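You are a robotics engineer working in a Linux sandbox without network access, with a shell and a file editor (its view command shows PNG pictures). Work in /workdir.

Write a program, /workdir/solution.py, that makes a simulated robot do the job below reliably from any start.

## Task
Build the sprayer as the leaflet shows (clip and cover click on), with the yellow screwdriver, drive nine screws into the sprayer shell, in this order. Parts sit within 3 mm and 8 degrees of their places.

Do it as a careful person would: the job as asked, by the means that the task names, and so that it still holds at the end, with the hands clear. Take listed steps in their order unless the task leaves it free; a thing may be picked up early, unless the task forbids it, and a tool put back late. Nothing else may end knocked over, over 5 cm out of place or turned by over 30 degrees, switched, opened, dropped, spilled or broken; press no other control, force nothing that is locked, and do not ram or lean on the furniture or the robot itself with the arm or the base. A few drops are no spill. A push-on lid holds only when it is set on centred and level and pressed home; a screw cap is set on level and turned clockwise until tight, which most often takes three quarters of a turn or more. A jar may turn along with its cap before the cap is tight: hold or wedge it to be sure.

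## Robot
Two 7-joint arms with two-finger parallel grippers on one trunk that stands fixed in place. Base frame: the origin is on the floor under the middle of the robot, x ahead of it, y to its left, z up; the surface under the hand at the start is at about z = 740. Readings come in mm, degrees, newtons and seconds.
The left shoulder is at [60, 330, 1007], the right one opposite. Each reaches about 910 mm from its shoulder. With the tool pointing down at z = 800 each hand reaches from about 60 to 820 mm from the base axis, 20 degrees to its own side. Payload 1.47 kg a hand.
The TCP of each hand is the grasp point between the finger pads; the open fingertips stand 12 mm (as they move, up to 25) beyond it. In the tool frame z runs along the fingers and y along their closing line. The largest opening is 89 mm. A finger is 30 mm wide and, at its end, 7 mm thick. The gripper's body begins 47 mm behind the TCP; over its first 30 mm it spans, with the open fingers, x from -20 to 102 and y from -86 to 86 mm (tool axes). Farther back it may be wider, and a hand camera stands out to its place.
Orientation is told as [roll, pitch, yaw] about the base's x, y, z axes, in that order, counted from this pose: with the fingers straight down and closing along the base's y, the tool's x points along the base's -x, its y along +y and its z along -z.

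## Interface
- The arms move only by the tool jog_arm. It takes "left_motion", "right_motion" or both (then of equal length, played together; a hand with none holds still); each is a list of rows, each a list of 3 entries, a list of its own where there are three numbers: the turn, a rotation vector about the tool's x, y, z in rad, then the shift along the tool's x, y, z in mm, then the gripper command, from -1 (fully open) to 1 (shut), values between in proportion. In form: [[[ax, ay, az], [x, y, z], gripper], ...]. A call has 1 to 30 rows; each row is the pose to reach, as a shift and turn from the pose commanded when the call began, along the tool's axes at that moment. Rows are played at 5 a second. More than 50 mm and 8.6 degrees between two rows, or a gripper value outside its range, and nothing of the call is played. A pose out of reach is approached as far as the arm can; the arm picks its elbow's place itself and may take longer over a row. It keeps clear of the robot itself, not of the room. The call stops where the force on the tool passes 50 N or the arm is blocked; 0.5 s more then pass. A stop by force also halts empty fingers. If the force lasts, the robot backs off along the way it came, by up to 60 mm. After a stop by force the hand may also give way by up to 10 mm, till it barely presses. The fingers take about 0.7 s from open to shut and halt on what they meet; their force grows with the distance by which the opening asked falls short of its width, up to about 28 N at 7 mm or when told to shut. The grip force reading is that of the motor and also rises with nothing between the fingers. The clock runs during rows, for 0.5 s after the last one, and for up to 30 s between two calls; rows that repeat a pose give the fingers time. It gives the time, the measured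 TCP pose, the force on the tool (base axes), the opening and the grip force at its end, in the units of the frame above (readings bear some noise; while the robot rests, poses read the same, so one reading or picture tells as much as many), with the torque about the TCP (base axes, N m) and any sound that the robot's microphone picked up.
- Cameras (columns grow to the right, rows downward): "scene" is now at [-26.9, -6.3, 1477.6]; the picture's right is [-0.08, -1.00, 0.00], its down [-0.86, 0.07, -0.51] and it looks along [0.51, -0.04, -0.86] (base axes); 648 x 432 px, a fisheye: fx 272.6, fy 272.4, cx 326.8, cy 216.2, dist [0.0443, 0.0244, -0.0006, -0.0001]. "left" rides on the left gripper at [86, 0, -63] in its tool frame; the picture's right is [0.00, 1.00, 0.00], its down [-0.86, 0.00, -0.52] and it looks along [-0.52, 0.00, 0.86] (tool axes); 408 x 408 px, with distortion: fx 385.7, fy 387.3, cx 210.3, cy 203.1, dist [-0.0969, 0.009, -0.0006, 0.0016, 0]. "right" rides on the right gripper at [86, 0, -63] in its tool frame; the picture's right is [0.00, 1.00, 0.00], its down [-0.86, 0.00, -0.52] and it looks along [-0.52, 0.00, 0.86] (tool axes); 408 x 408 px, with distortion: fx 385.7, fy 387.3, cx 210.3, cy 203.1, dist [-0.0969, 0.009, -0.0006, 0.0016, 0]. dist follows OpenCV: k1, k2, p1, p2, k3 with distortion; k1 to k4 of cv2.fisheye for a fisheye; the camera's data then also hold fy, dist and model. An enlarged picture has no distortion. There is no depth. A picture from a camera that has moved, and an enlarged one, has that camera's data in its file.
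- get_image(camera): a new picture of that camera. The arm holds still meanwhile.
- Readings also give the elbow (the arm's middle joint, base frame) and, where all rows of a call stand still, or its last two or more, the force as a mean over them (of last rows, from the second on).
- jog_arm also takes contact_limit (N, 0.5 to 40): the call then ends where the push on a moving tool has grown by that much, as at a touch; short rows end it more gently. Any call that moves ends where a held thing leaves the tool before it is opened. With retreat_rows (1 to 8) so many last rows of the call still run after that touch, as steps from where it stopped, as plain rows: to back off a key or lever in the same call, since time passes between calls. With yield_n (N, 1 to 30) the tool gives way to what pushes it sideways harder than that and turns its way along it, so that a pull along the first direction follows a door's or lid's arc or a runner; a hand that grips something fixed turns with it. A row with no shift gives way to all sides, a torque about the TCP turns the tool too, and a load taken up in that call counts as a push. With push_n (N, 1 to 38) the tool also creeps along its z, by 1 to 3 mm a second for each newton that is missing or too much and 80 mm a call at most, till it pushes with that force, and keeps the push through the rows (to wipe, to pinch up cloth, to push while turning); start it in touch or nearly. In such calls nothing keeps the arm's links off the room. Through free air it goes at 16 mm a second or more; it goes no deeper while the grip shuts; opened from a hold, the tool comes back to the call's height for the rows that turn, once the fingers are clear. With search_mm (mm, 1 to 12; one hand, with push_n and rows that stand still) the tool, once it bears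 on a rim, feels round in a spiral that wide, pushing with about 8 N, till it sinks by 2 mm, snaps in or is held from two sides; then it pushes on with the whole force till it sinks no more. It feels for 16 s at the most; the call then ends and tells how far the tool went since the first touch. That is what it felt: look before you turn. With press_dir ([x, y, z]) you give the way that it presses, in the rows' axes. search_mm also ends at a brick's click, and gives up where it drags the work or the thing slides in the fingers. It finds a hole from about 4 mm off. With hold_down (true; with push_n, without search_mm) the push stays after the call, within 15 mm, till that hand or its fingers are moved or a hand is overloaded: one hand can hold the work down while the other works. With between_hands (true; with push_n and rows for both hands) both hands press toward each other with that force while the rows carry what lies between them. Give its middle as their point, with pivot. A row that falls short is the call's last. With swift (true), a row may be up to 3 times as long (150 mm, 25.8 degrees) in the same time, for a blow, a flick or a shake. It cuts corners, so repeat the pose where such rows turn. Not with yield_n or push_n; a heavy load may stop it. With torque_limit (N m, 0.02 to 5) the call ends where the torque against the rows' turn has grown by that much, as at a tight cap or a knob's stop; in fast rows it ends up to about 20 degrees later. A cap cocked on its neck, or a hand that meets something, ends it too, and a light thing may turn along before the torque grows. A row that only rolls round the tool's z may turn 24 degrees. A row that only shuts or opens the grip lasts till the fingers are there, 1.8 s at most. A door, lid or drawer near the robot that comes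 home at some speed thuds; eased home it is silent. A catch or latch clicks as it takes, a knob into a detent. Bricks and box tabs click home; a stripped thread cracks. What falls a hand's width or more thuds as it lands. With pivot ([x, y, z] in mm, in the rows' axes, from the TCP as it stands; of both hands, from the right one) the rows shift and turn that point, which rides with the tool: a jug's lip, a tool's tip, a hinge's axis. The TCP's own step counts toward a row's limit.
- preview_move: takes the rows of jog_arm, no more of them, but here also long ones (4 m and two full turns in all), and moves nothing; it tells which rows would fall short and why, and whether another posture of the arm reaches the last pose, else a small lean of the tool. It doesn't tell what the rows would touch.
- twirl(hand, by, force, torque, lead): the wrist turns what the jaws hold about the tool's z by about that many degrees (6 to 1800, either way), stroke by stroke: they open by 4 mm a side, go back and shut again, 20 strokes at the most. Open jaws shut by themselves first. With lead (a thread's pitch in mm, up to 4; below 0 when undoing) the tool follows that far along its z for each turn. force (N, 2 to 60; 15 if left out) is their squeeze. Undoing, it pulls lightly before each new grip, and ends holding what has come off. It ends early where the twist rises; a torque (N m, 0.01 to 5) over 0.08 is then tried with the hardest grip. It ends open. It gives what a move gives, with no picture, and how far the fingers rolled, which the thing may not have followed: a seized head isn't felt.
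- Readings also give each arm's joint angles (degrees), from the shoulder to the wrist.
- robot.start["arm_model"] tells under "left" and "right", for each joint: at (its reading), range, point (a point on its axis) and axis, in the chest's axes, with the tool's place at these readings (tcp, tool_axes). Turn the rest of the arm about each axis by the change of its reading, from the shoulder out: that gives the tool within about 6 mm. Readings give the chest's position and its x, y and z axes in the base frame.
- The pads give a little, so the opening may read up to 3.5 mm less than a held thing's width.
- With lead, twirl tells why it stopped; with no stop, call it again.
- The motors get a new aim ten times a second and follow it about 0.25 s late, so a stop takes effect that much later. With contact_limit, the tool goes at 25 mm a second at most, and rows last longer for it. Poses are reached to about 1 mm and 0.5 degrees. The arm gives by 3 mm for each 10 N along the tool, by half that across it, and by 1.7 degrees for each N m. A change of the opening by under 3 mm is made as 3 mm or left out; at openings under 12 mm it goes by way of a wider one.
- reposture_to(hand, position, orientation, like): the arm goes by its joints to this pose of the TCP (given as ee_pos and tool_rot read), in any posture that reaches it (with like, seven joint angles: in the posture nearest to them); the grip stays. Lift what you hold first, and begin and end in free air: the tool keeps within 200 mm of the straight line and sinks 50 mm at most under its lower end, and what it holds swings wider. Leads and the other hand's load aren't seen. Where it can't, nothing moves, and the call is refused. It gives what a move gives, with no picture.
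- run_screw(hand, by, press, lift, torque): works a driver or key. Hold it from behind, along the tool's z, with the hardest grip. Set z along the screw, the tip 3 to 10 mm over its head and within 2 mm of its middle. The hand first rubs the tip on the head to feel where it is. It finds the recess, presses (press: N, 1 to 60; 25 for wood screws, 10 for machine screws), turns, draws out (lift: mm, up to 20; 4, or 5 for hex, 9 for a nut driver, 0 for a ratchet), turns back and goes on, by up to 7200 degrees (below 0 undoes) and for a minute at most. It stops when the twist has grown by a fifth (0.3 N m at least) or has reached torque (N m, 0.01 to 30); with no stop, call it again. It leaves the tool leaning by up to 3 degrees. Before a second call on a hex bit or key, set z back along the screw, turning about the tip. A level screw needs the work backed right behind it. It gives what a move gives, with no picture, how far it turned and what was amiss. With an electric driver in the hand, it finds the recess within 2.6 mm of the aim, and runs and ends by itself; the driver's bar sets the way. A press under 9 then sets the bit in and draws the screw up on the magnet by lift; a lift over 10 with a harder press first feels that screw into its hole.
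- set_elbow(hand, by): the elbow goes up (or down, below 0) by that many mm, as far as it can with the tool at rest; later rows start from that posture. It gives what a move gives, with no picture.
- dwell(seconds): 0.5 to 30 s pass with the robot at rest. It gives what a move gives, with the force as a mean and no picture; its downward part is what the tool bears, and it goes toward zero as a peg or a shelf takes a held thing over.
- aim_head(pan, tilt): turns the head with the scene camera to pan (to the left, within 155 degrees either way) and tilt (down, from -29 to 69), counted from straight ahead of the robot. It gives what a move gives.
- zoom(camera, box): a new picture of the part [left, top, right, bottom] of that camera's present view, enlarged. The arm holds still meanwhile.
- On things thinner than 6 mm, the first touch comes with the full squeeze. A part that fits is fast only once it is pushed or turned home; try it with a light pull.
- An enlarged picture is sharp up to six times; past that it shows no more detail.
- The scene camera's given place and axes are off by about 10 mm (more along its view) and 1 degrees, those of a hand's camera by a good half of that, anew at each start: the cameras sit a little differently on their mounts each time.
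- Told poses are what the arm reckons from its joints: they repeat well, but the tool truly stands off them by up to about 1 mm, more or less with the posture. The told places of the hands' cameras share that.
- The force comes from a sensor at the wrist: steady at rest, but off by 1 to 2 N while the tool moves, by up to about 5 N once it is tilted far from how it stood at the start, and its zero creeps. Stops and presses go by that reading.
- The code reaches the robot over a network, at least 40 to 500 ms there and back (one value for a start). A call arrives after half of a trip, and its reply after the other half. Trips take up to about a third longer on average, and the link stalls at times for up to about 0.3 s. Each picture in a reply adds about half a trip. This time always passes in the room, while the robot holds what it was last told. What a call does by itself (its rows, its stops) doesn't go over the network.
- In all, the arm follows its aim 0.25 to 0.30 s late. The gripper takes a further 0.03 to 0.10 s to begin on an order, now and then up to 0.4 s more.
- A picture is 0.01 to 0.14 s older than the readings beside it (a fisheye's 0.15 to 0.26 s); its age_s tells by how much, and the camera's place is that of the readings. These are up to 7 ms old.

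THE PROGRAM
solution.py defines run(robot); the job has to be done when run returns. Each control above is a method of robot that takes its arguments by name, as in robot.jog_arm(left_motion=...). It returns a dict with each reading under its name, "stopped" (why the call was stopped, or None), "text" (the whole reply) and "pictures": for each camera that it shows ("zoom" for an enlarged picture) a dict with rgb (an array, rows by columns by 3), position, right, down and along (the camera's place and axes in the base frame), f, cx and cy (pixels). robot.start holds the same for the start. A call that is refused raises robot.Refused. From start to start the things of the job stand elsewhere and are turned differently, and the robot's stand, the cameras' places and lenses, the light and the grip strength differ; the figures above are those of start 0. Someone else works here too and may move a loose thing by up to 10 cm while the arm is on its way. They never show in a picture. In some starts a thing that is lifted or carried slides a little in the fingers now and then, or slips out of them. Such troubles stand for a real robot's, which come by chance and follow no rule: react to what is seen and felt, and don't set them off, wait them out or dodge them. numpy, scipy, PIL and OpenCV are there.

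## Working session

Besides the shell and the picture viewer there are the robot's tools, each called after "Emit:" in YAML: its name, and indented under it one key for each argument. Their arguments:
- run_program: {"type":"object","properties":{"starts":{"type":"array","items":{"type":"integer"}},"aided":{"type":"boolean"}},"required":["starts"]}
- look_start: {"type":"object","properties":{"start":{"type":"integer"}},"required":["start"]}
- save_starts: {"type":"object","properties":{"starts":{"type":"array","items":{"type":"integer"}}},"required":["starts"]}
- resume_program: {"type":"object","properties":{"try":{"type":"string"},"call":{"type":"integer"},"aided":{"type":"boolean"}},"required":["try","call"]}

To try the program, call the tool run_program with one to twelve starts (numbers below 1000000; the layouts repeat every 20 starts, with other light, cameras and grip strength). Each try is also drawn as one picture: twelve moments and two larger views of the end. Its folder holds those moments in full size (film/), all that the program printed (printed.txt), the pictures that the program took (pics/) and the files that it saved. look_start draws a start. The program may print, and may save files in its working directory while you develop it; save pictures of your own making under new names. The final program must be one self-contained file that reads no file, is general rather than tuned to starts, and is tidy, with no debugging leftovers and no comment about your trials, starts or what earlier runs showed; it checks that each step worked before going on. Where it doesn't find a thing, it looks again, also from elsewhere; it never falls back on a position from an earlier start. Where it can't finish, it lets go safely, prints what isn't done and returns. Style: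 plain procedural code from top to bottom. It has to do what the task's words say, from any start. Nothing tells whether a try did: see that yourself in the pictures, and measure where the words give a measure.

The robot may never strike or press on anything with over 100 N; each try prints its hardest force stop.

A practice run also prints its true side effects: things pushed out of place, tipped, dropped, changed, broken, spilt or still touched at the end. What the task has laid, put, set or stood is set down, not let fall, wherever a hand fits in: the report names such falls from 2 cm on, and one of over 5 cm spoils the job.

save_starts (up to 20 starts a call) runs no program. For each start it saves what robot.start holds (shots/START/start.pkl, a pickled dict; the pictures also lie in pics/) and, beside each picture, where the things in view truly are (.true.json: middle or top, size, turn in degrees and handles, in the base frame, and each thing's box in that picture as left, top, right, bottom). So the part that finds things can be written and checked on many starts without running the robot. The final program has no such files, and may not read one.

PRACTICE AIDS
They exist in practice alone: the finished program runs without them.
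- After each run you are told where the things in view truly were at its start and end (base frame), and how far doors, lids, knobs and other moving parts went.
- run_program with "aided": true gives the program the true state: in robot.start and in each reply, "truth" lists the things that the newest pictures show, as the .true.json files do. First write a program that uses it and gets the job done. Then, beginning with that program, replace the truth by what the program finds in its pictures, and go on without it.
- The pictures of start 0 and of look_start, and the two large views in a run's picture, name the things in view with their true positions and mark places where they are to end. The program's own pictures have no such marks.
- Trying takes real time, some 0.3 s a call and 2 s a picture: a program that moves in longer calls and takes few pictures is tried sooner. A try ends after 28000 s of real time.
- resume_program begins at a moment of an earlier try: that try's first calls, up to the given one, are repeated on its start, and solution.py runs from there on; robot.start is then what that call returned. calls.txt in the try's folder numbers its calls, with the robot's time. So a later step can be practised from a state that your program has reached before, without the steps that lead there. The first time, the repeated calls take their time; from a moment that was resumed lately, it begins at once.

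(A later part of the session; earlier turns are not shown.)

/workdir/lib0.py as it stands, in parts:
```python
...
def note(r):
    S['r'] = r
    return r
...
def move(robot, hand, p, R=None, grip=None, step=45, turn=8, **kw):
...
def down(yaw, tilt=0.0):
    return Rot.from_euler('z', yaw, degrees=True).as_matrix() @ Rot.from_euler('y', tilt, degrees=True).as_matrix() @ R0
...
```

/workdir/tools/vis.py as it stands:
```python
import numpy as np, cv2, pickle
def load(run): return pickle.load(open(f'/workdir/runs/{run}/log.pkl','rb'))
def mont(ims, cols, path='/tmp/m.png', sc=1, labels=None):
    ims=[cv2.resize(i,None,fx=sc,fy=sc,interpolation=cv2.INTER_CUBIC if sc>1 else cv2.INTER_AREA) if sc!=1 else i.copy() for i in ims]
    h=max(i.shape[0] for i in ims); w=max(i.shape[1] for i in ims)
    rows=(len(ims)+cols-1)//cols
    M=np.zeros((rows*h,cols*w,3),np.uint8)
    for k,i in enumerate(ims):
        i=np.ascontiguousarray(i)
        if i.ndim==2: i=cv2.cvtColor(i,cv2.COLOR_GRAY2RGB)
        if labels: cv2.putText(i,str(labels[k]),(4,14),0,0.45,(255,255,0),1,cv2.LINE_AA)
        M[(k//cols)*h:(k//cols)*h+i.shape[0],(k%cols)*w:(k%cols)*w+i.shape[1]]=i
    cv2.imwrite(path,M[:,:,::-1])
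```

View /tmp/m.png

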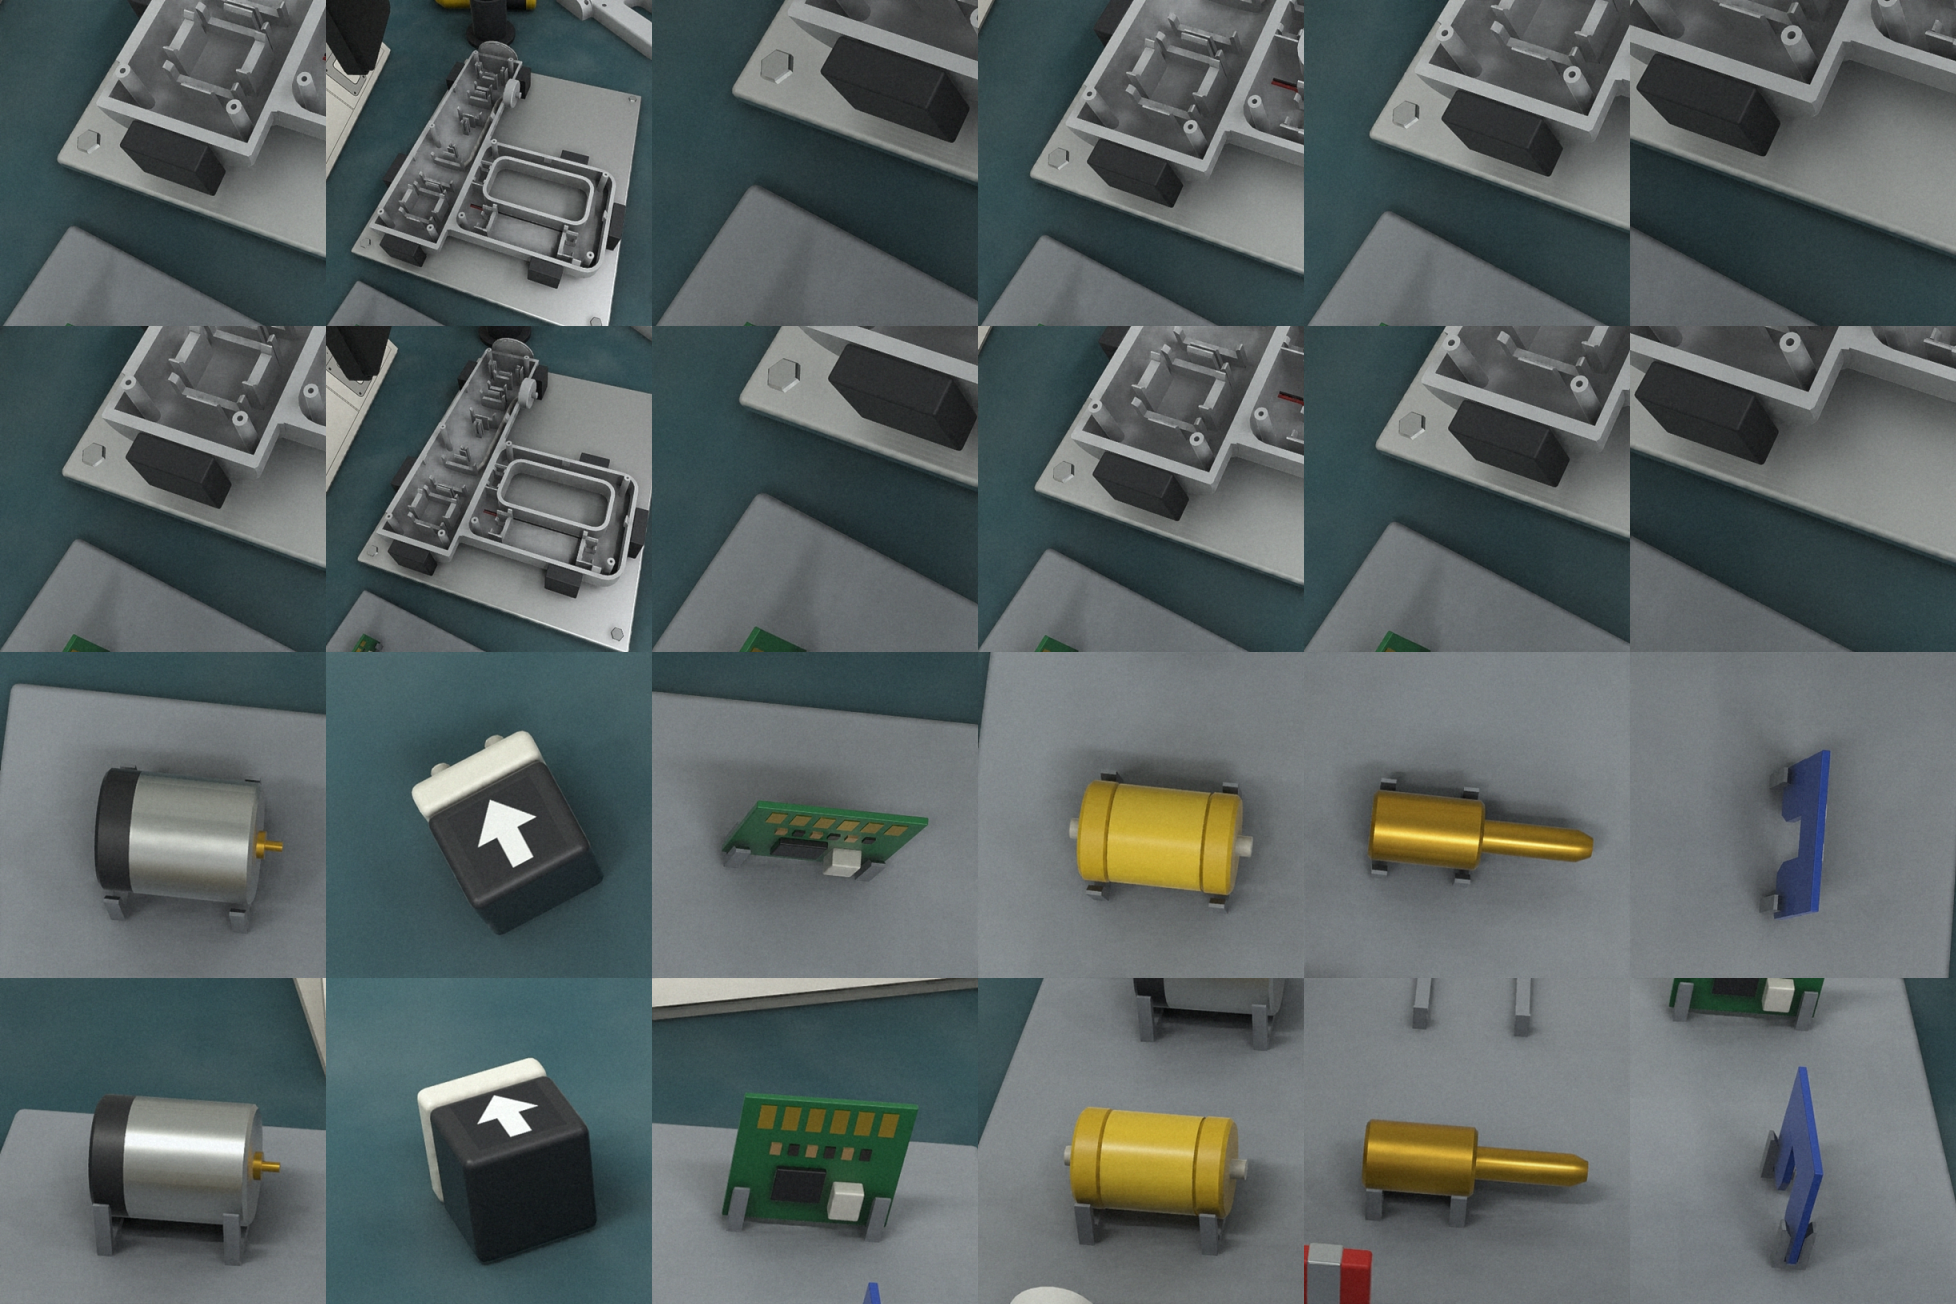

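View /tmp/m2.png

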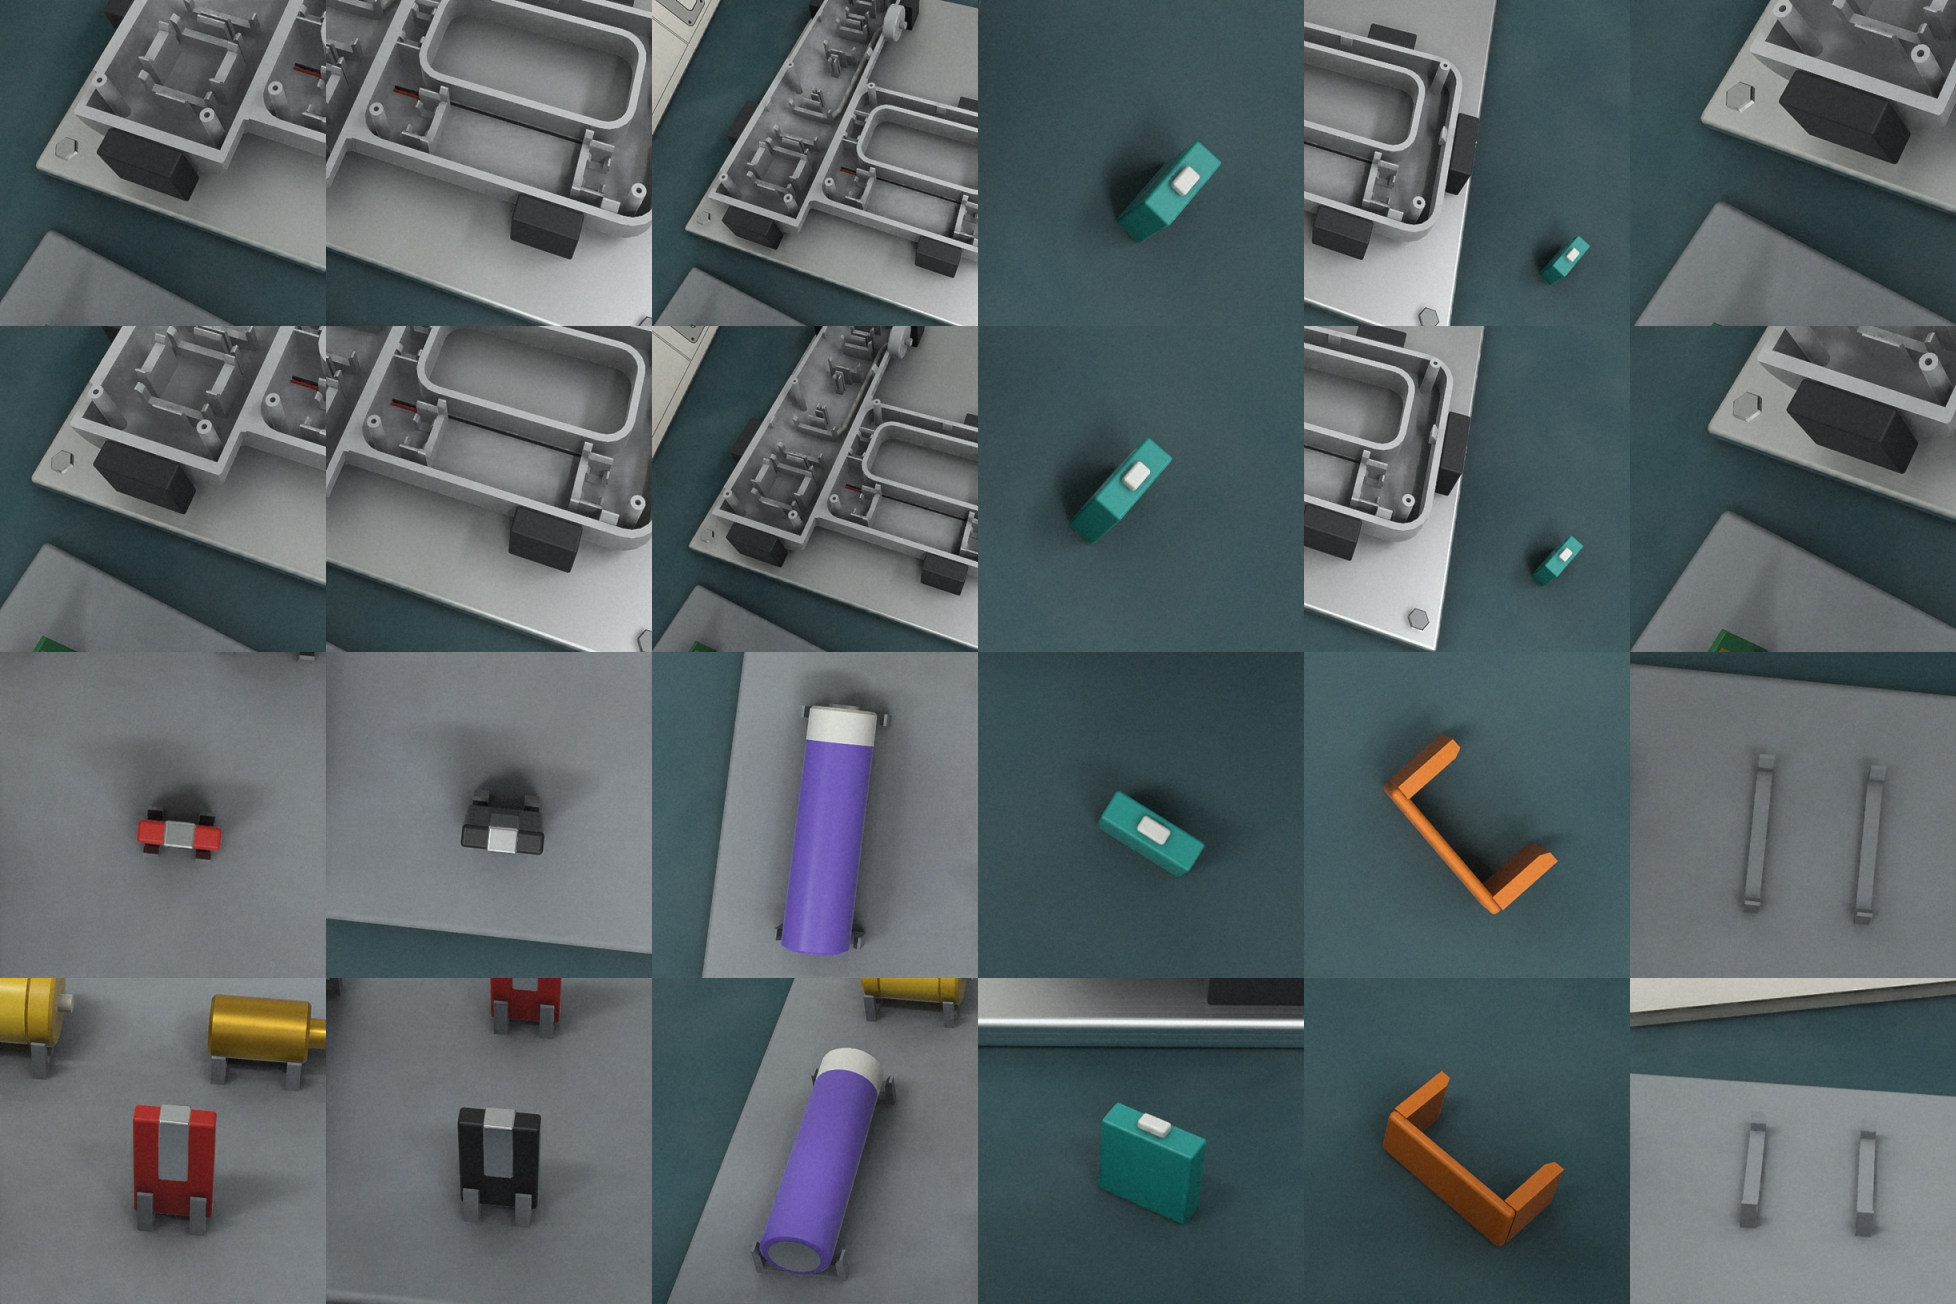

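View /tmp/m3.png

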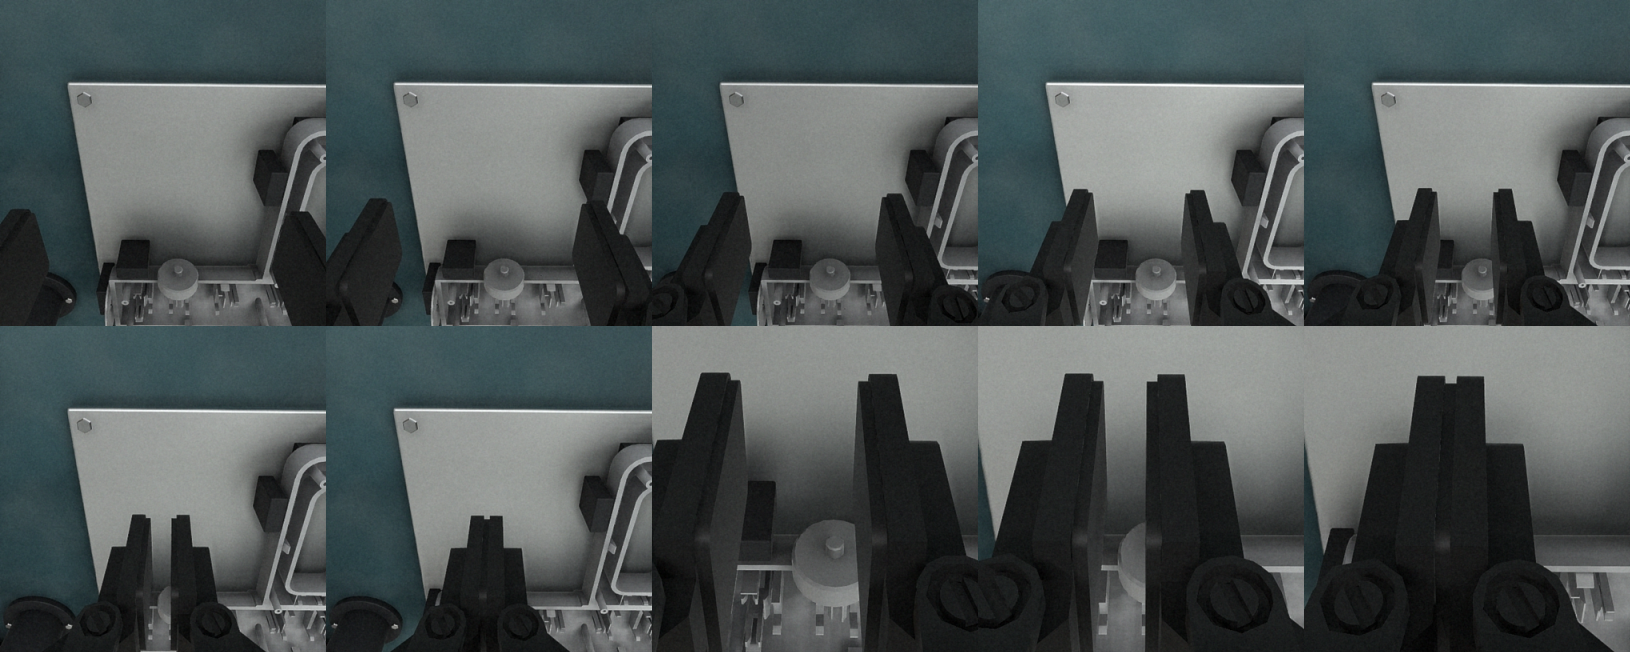

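```bash
cd /workdir; cat > tools/truth.py <<'E'
import json
def truth(s):
    d={}
    for c in ['scene','left','right']:
        for t in json.load(open(f'/workdir/shots/{s}/pics/000_{c}.true.json'))['things']: d[t['name']]=t
    return d
E
python3 - <<'E'
import sys; sys.path.insert(0,'/workdir/tools')
from truth import *; import numpy as np, pickle
rel={'motor':(-68,77),'filter':(-68,10),'jet':(3,10),'green':(68,75),'blue':(72,10),'red':(-22,-38),'black':(-22,-88),'cell':(-78,-64)}
seat={'motor':(-78,60),'filter':(40,60),'jet':(80,60),'green':(0,60),'blue':(88,60),'red':(-74,3),'black':(-74,-68),'cell':(-74,-32)}
print('left pick/place | right pick/place; only those where no hand is within 700')
for s in range(20):
    d=truth(s); b=d['grey parts board']; sh=d['sprayer shell']['centre'] if s!=1 else [453,-50]
    a=np.radians(b['yaw']); o=[]
    st=pickle.load(open(f'/workdir/shots/{s}/start.pkl','rb'))
    for n,(u,v) in rel.items():
        P=np.array(b['centre'][:2])+u*np.array([np.cos(a),np.sin(a)])+v*np.array([-np.sin(a),np.cos(a)])
        Q=np.array([sh[0]+seat[n][1],sh[1]-seat[n][0]])
        D=[np.linalg.norm(X-np.array([60,y])) for y in (330,-330) for X in (P,Q)]
        if min(max(D[:2]),max(D[2:]))>700: o.append(f'{n} {D[0]:.0f}/{D[1]:.0f}|{D[2]:.0f}/{D[3]:.0f}')
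    far=[]
    for n in ['pump head','teal micro switch','orange motor clip','yellow screwdriver','sprayer cover']:
        if n in d:
            P=np.array(d[n]['centre'][:2]); D=[np.linalg.norm(P-np.array([60,y])) for y in (330,-330)]
            if min(D)>670: far.append(f'{n.split()[-1]} {D[0]:.0f}|{D[1]:.0f}')
    print(s,sh[:2],'; '.join(o),'  FAR',far, st['chest position'])
E
```

```text
left pick/place | right pick/place; only those where no hand is within 700
0 [553.0, -100.0] filter 510/726|753/585   FAR [] [0.0, 0.1, 1006.9]
1 [453, -50]    FAR [] [-0.1, 0.0, 1007.0]
2 [503.0, 0.0]    FAR ['clip 687|730', 'screwdriver 843|682'] [-0.0, -0.1, 1006.9]
3 [553.0, -200.0] motor 596/714|780/591; filter 532/794|730/560   FAR ['head 674|770'] [-0.1, 0.1, 1007.2]
4 [503.0, -200.0] filter 490/760|702/511   FAR [] [-0.1, -0.2, 1006.8]
5 [503.0, -100.0]    FAR ['clip 695|804'] [-0.1, 0.1, 1007.0]
6 [553.0, -150.0] filter 480/759|706/570   FAR ['switch 728|728', 'clip 762|684'] [-0.1, -0.1, 1006.9]
7 [553.0, -100.0] filter 504/726|774/585; jet 503/752|712/573   FAR ['head 739|706', 'clip 692|751'] [0.0, 0.0, 1007.0]
8 [653.0, -150.0] motor 607/767|826/702; filter 545/835|770/668; jet 577/860|732/661; green 666/810|762/677; blue 614/865|701/659; red 523/721|704/648   FAR ['clip 732|791'] [0.1, 0.0, 1006.9]
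9 [503.0, 0.0]    FAR ['screwdriver 724|673'] [-0.0, -0.1, 1007.0]
10 [553.0, -150.0] filter 517/759|759/570   FAR ['clip 774|708'] [0.0, 0.0, 1006.9]
11 [503.0, -50.0]    FAR [] [0.0, -0.2, 1006.9]
12 [503.0, -100.0]    FAR [] [0.1, 0.1, 1007.0]
13 [453.0, -150.0]    FAR [] [0.0, -0.0, 1006.9]
14 [603.0, -50.0] filter 522/735|812/649; jet 532/758|759/635; green 611/713|762/665; blue 550/763|710/633   FAR [] [0.0, -0.0, 1007.1]
15 [453.0, -150.0]    FAR [] [-0.0, 0.1, 1007.1]
16 [503.0, -100.0]    FAR [] [-0.1, -0.0, 1006.9]
17 [453.0, -50.0]    FAR [] [-0.0, 0.1, 1007.0]
18 [603.0, -100.0] filter 500/765|748/632; jet 526/790|703/621; green 613/741|720/645   FAR ['head 767|757', 'clip 813|817'] [-0.2, 0.2, 1007.0]
19 [603.0, -100.0] filter 486/765|774/632; jet 510/790|728/621; green 596/741|745/645   FAR ['head 763|827', 'switch 678|726'] [0.1, 0.1, 1007.0]
```

```bash
cd /workdir
cat > kin0.py <<'E'
def skew_rot(axis, angle):
    K = np.array([[0, -axis[2], axis[1]], [axis[2], 0, -axis[0]], [-axis[1], axis[0], 0]])
    return np.eye(3) + np.sin(angle)[:, None, None] * K + (1 - np.cos(angle))[:, None, None] * (K @ K)

def fk(model, chest, q):
    n = len(q)
    R, t = np.tile(np.eye(3), (n, 1, 1)), np.zeros((n, 3))
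    axes, points = [], []
    for j in range(7):
        a = np.array(model['axis'][j]); a = a / np.linalg.norm(a); p = np.array(model['point'][j])
        axes.append(R @ a); points.append(R @ p + t)
        R = R @ skew_rot(a, np.radians(q[:, j] - model['at'][j]))
        t = points[-1] - R @ p
    tcp = R @ np.array(model['tcp']) + t
    A, P = np.stack(axes, 2), np.stack(points, 2)
    J = np.concatenate([np.cross(A, tcp[:, :, None] - P, axis=1), A * 200], 1)
    return tcp + chest, R @ np.array(model['tool_axes']).T, J, P + chest[:, None]
E
cat > /tmp/main.py <<'E'
def run(robot):
    note(robot.start)
    out = open('out.txt', 'w')
    def P(tag, r, h): print(tag, r['t'], r['stopped'], r[h+'_ee_pos'], r[h+'_tool_rot'], r[h+'_joint angles'], r[h+'_gripper_width'], file=out)
    r = note(robot.reposture_to(hand='left', position=[300, 520, 1100], orientation=[0, 0, 90], like=[35, -30, 0, 120, 0, 90, -120])); P('rep', r, 'left')
    r = note(robot.reposture_to(hand='right', position=[500, -100, 900], orientation=[0, 0, -90], like=[30, 10, 0, 100, 0, 90, -60])); P('rep', r, 'right')
    print(r['text'], file=out)
    for tgt in ([550, -120, 850], [550, -120, 850], [550, -120, 850], [550.3, -120, 850], [550.6, -120, 850], [550.9, -120, 850], [550.9, -120, 840], [550.9, -120, 830],  [550.9, -120, 830]):
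        r = move(robot, 'right', tgt, down(-90)); P(tgt, r, 'right')
    r = note(robot.dwell(seconds=1)); P('dwell', r, 'right')
    for k in range(4):
        r = note(robot.jog_arm(right_motion=[[[0,0,0],[0.3,0,0],-1]])); P('x.3', r, 'right')
    for k in range(3):
        r = note(robot.jog_arm(right_motion=[[[0,0,0],[-0.3,0,0],-1]])); P('x-.3', r, 'right')
    for g in (0.5, 0.6, 0.7, 0.8, 0.85, 1, 0.9, 1, 0.75):
        r = note(robot.jog_arm(right_motion=[[[0,0,0],[0,0,0],g]])); P(g, r, 'right')
    for tgt, yaw, tilt in (([560, 150, 850], -90, 0), ([600, 220, 850], -90, 25), ([620, -200, 850], 0, 0), ([620, -200, 850], -120, 0), ([620, -200, 850], -240, 0), ([400, -400, 850], -240, 45), ([400, -400, 850], -120, -45), ([600, -100, 850], -90, 0)):
        r = move(robot, 'right', tgt, down(yaw, tilt)); P((tgt, yaw, tilt), r, 'right')
    r = robot.preview_move(right_motion=[[[0,0,0],[-400,0,0],-1], [[0,0,0],[400,0,0],-1]])
    print({k: v for k, v in r.items()}, file=out)
E
cat lib0.py /tmp/main.py > solution.py
```

```text
(no output)
```

Emit:
run_program:
  starts: [0]

```text
start 0: the program ran to its end; ended at 52 s after 37 calls; force stops 0; side effects: none; picture: runs/007_start0/film.png
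truly, at the start (base frame, mm): pump motor middle [628.0, 226.0, 760.0], turned -107.0 degrees; pump head middle [517.0, 357.0, 753.0], turned 29.0 degrees; green circuit board middle [612.0, 91.0, 763.0], turned -96.0 degrees; line filter middle [562.0, 233.0, 758.0], turned -107.0 degrees; brass jet middle [554.0, 162.0, 755.0], turned 85.0 degrees; blue lamp board middle [547.0, 94.0, 761.0], turned -96.0 degrees; red contact middle [509.0, 192.0, 762.0], turned -96.0 degrees; black contact middle [459.0, 197.0, 762.0], turned -96.0 degrees; sprayer cell middle [489.0, 250.0, 757.0], turned -96.0 degrees; teal micro switch middle [400.0, -25.0, 750.0], turned 58.0 degrees; orange motor clip middle [373.0, 224.0, 746.0], turned 131.0 degrees; sprayer cover middle [447.0, -427.0, 753.0], turned -128.0 degrees; yellow screwdriver middle [699.0, -346.0, 757.0], turned -75.0 degrees; sprayer shell middle [553.0, -100.0, 771.0], turned -90.0 degrees; grey parts board middle [544.0, 166.0, 749.0], turned -96.0 degrees; leaflet middle [819.0, 9.0, 873.0], turned -79.0 degrees
truly, at the end (base frame, mm): pump motor middle [628.0, 226.0, 760.0], turned -107.0 degrees; pump head middle [517.0, 357.0, 753.0], turned 29.0 degrees; green circuit board middle [612.0, 91.0, 763.0], turned -96.0 degrees; line filter middle [562.0, 233.0, 758.0], turned -107.0 degrees; brass jet middle [554.0, 162.0, 755.0], turned 85.0 degrees; blue lamp board middle [547.0, 94.0, 761.0], turned -96.0 degrees; red contact middle [509.0, 192.0, 762.0], turned -96.0 degrees; black contact middle [459.0, 197.0, 762.0], turned -96.0 degrees; sprayer cell middle [489.0, 250.0, 757.0], turned -96.0 degrees; orange motor clip middle [373.0, 224.0, 746.0], turned 131.0 degrees; sprayer cover middle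 [447.0, -427.0, 753.0], turned -128.0 degrees; yellow screwdriver middle [699.0, -346.0, 757.0], turned -75.0 degrees; sprayer shell middle [553.0, -100.0, 771.0], turned -90.0 degrees; leaflet middle [819.0, 9.0, 873.0], turned -79.0 degrees; grey parts board middle [544.0, 166.0, 749.0], turned -96.0 degrees
```

```bash
cd /workdir; cat runs/007_start0/out.txt
```

```text
rep 1.9 None [299.4, 520.1, 1099.9] [0.1, 0.3, 90.1] [6.9, -40.1, -29.6, 123.9, -18.3, 92.3, -107.2] 88.7
rep 4.5 None [500.1, -99.7, 899.9] [-0.3, -0.1, -90.0] [24.5, 9.5, 3.3, 116.9, -0.6, 54.0, -61.9] 88.7
t: 4.5
left_ee_pos: [299.8, 520.1, 1100.0]
left_tool_rot: [0.0, 0.0, 90.2]
left_wrist_force: [-0.2, -0.2, -0.1]
left_torque: [0.03, -0.03, 0.0]
left_gripper_width: 88.7
left_grip_force: 0.0
left_joint angles: [6.8, -40.2, -29.4, 124.1, -18.5, 92.1, -107.0]
left_elbow: [-90.1, 373.9, 1260.1]
right_ee_pos: [500.1, -99.7, 899.9]
right_tool_rot: [-0.3, -0.1, -90.0]
right_wrist_force: [0.0, -0.1, 0.1]
right_torque: [0.02, -0.01, 0.0]
right_gripper_width: 88.7
right_grip_force: 0.0
right_joint angles: [24.5, 9.5, 3.3, 116.9, -0.6, 54.0, -61.9]
right_elbow: [149.8, -286.1, 1287.0]
chest position: [0.0, 0.1, 1006.9]
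chest axes: [[1.0, 0.0, 0.0], [0.0, 1.0, 0.0], [0.0, 0.0, 1.0]]
head pan, tilt: [-4.8, 59.1]
[550, -120, 850] 5.5 None [550.9, -119.6, 850.9] [0.3, 0.1, -90.0] [21.5, 19.8, 1.8, 111.5, -0.9, 48.4, -66.2] 88.7
[550, -120, 850] 6.4 None [549.3, -120.7, 849.3] [0.3, 0.2, -90.0] [21.5, 19.5, 1.8, 112.2, -0.8, 47.9, -66.3] 88.7
[550, -120, 850] 7.2 None [550.0, -119.5, 849.6] [-0.4, -0.3, -90.0] [21.6, 20.2, 1.8, 110.9, -1.0, 49.4, -66.1] 88.7
[550.3, -120, 850] 8.1 None [550.1, -120.7, 850.9] [0.2, 0.2, -90.0] [21.4, 19.6, 1.9, 111.8, -0.7, 48.4, -66.4] 88.7
[550.6, -120, 850] 8.9 None [551.3, -119.7, 849.5] [0.1, 0.2, -90.0] [21.4, 20.0, 1.9, 111.5, -0.7, 48.4, -66.4] 88.7
[550.9, -120, 850] 9.7 None [550.6, -119.9, 850.3] [-0.4, -0.3, -90.0] [21.5, 20.2, 1.8, 110.8, -1.0, 49.5, -66.1] 88.7
[550.9, -120, 840] 10.6 None [551.0, -120.2, 840.1] [0.1, 0.1, -90.0] [21.3, 20.8, 1.9, 112.0, -0.8, 47.1, -66.3] 88.7
[550.9, -120, 830] 11.5 None [550.1, -119.9, 829.2] [0.1, 0.1, -90.0] [21.3, 21.8, 2.0, 112.5, -0.9, 45.6, -66.3] 88.7
[550.9, -120, 830] 12.3 None [551.4, -119.7, 830.5] [0.1, -0.4, -89.9] [21.6, 21.9, 1.8, 112.0, -1.4, 46.2, -65.8] 88.7
dwell 13.9 None [551.2, -119.8, 830.3] [0.1, -0.3, -90.0] [21.6, 21.9, 1.8, 112.0, -1.4, 46.2, -65.8] 88.7
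x.3 14.7 None [551.2, -119.8, 830.3] [0.1, -0.3, -90.0] [21.6, 21.9, 1.8, 112.0, -1.4, 46.2, -65.8] 88.7
x.3 15.6 None [551.2, -119.8, 830.3] [0.1, -0.3, -90.0] [21.6, 21.9, 1.8, 112.0, -1.4, 46.2, -65.8] 88.7
x.3 16.4 None [551.4, -118.5, 830.5] [0.1, -0.3, -89.9] [21.7, 22.0, 1.9, 111.9, -1.4, 46.2, -65.7] 88.7
x.3 17.2 None [551.4, -118.7, 830.4] [0.0, -0.3, -90.0] [21.7, 22.0, 1.9, 111.9, -1.4, 46.2, -65.7] 88.7
x-.3 18.1 None [551.4, -118.7, 830.4] [0.0, -0.3, -90.0] [21.7, 22.0, 1.9, 111.9, -1.4, 46.2, -65.7] 88.7
x-.3 18.9 None [551.4, -118.7, 830.4] [0.0, -0.3, -90.0] [21.7, 22.0, 1.9, 111.9, -1.4, 46.2, -65.7] 88.7
x-.3 19.7 None [551.0, -119.9, 830.5] [0.0, -0.3, -90.0] [21.6, 21.9, 1.8, 112.0, -1.4, 46.2, -65.8] 88.7
0.5 21.0 None [551.0, -119.9, 830.6] [0.1, -0.3, -90.0] [21.6, 21.9, 1.8, 112.0, -1.4, 46.2, -65.8] 22.4
0.6 22.0 None [551.0, -119.9, 830.6] [0.0, -0.3, -90.0] [21.6, 21.9, 1.8, 112.0, -1.4, 46.2, -65.8] 17.7
0.7 22.8 None [551.0, -119.9, 830.6] [0.0, -0.3, -90.0] [21.6, 21.9, 1.8, 112.0, -1.4, 46.2, -65.8] 13.6
0.8 23.9 None [551.0, -119.9, 830.6] [0.0, -0.3, -90.0] [21.6, 21.9, 1.8, 112.0, -1.4, 46.2, -65.8] 9.2
0.85 25.3 None [551.0, -119.9, 830.6] [0.1, -0.3, -90.0] [21.6, 21.9, 1.8, 112.0, -1.4, 46.2, -65.8] 6.5
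1 26.3 None [551.0, -119.9, 830.6] [0.0, -0.3, -90.0] [21.6, 21.9, 1.8, 112.0, -1.4, 46.2, -65.8] 0.0
0.9 27.3 None [551.0, -119.9, 830.6] [0.0, -0.3, -90.0] [21.6, 21.9, 1.8, 112.0, -1.4, 46.2, -65.8] 4.1
1 28.4 None [551.0, -119.9, 830.6] [0.0, -0.3, -90.0] [21.6, 21.9, 1.8, 112.0, -1.4, 46.2, -65.8] 0.0
0.75 29.4 None [551.0, -119.9, 830.6] [0.0, -0.3, -90.0] [21.6, 21.9, 1.8, 112.0, -1.4, 46.2, -65.8] 10.9
([560, 150, 850], -90, 0) 31.4 None [560.6, 149.8, 850.4] [-0.1, 0.1, -90.1] [40.6, 54.4, 6.3, 54.8, -5.2, 71.1, -44.0] 88.7
([600, 220, 850], -90, 25) 32.9 None [599.5, 220.8, 850.3] [0.1, 25.0, -89.8] [33.1, 60.8, 16.7, 51.6, 5.6, 52.4, -53.6] 88.7
([620, -200, 850], 0, 0) 35.9 None [619.2, -200.1, 849.8] [0.1, 0.0, 0.4] [-9.9, 29.6, 26.8, 100.4, -15.9, 53.7, -157.0] 88.7
([620, -200, 850], -120, 0) 39.7 None [621.0, -200.1, 850.0] [-0.2, 0.0, -120.4] [7.4, 27.4, 6.4, 100.1, -3.6, 52.8, -44.3] 88.7
([620, -200, 850], -240, 0) 43.4 None [619.4, -199.9, 850.4] [-0.1, 0.3, 119.8] [26.6, 27.7, -15.6, 100.7, 8.8, 52.7, 67.6] 88.7
([400, -400, 850], -240, 45) 45.4 None [400.1, -400.8, 849.9] [-0.5, 44.9, 120.2] [33.4, -18.6, -27.7, 162.9, -82.5, 48.6, 132.4] 88.7
([400, -400, 850], -120, -45) 49.6 None [400.8, -399.1, 849.4] [-0.3, -45.5, -120.3] [46.8, 12.6, -38.4, 131.4, -28.2, 71.6, -35.6] 88.7
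([600, -100, 850], -90, 0) 51.9 None [599.5, -99.7, 851.2] [0.1, -0.1, -90.0] [39.4, 30.5, -19.4, 96.9, 11.8, 54.6, -74.4] 88.7
{'stopped': None, 'text': 'right hand would fall short: row 2 (row 2: the arm is stretched; short by 152.0 mm and 0.0 degrees; no clear posture reaches the last pose from here)', 'right hand would fall short': 'row 2 (row 2: the arm is stretched; short by 152.0 mm and 0.0 degrees; no clear posture reaches the last pose from here)', 'pictures': {}}
```

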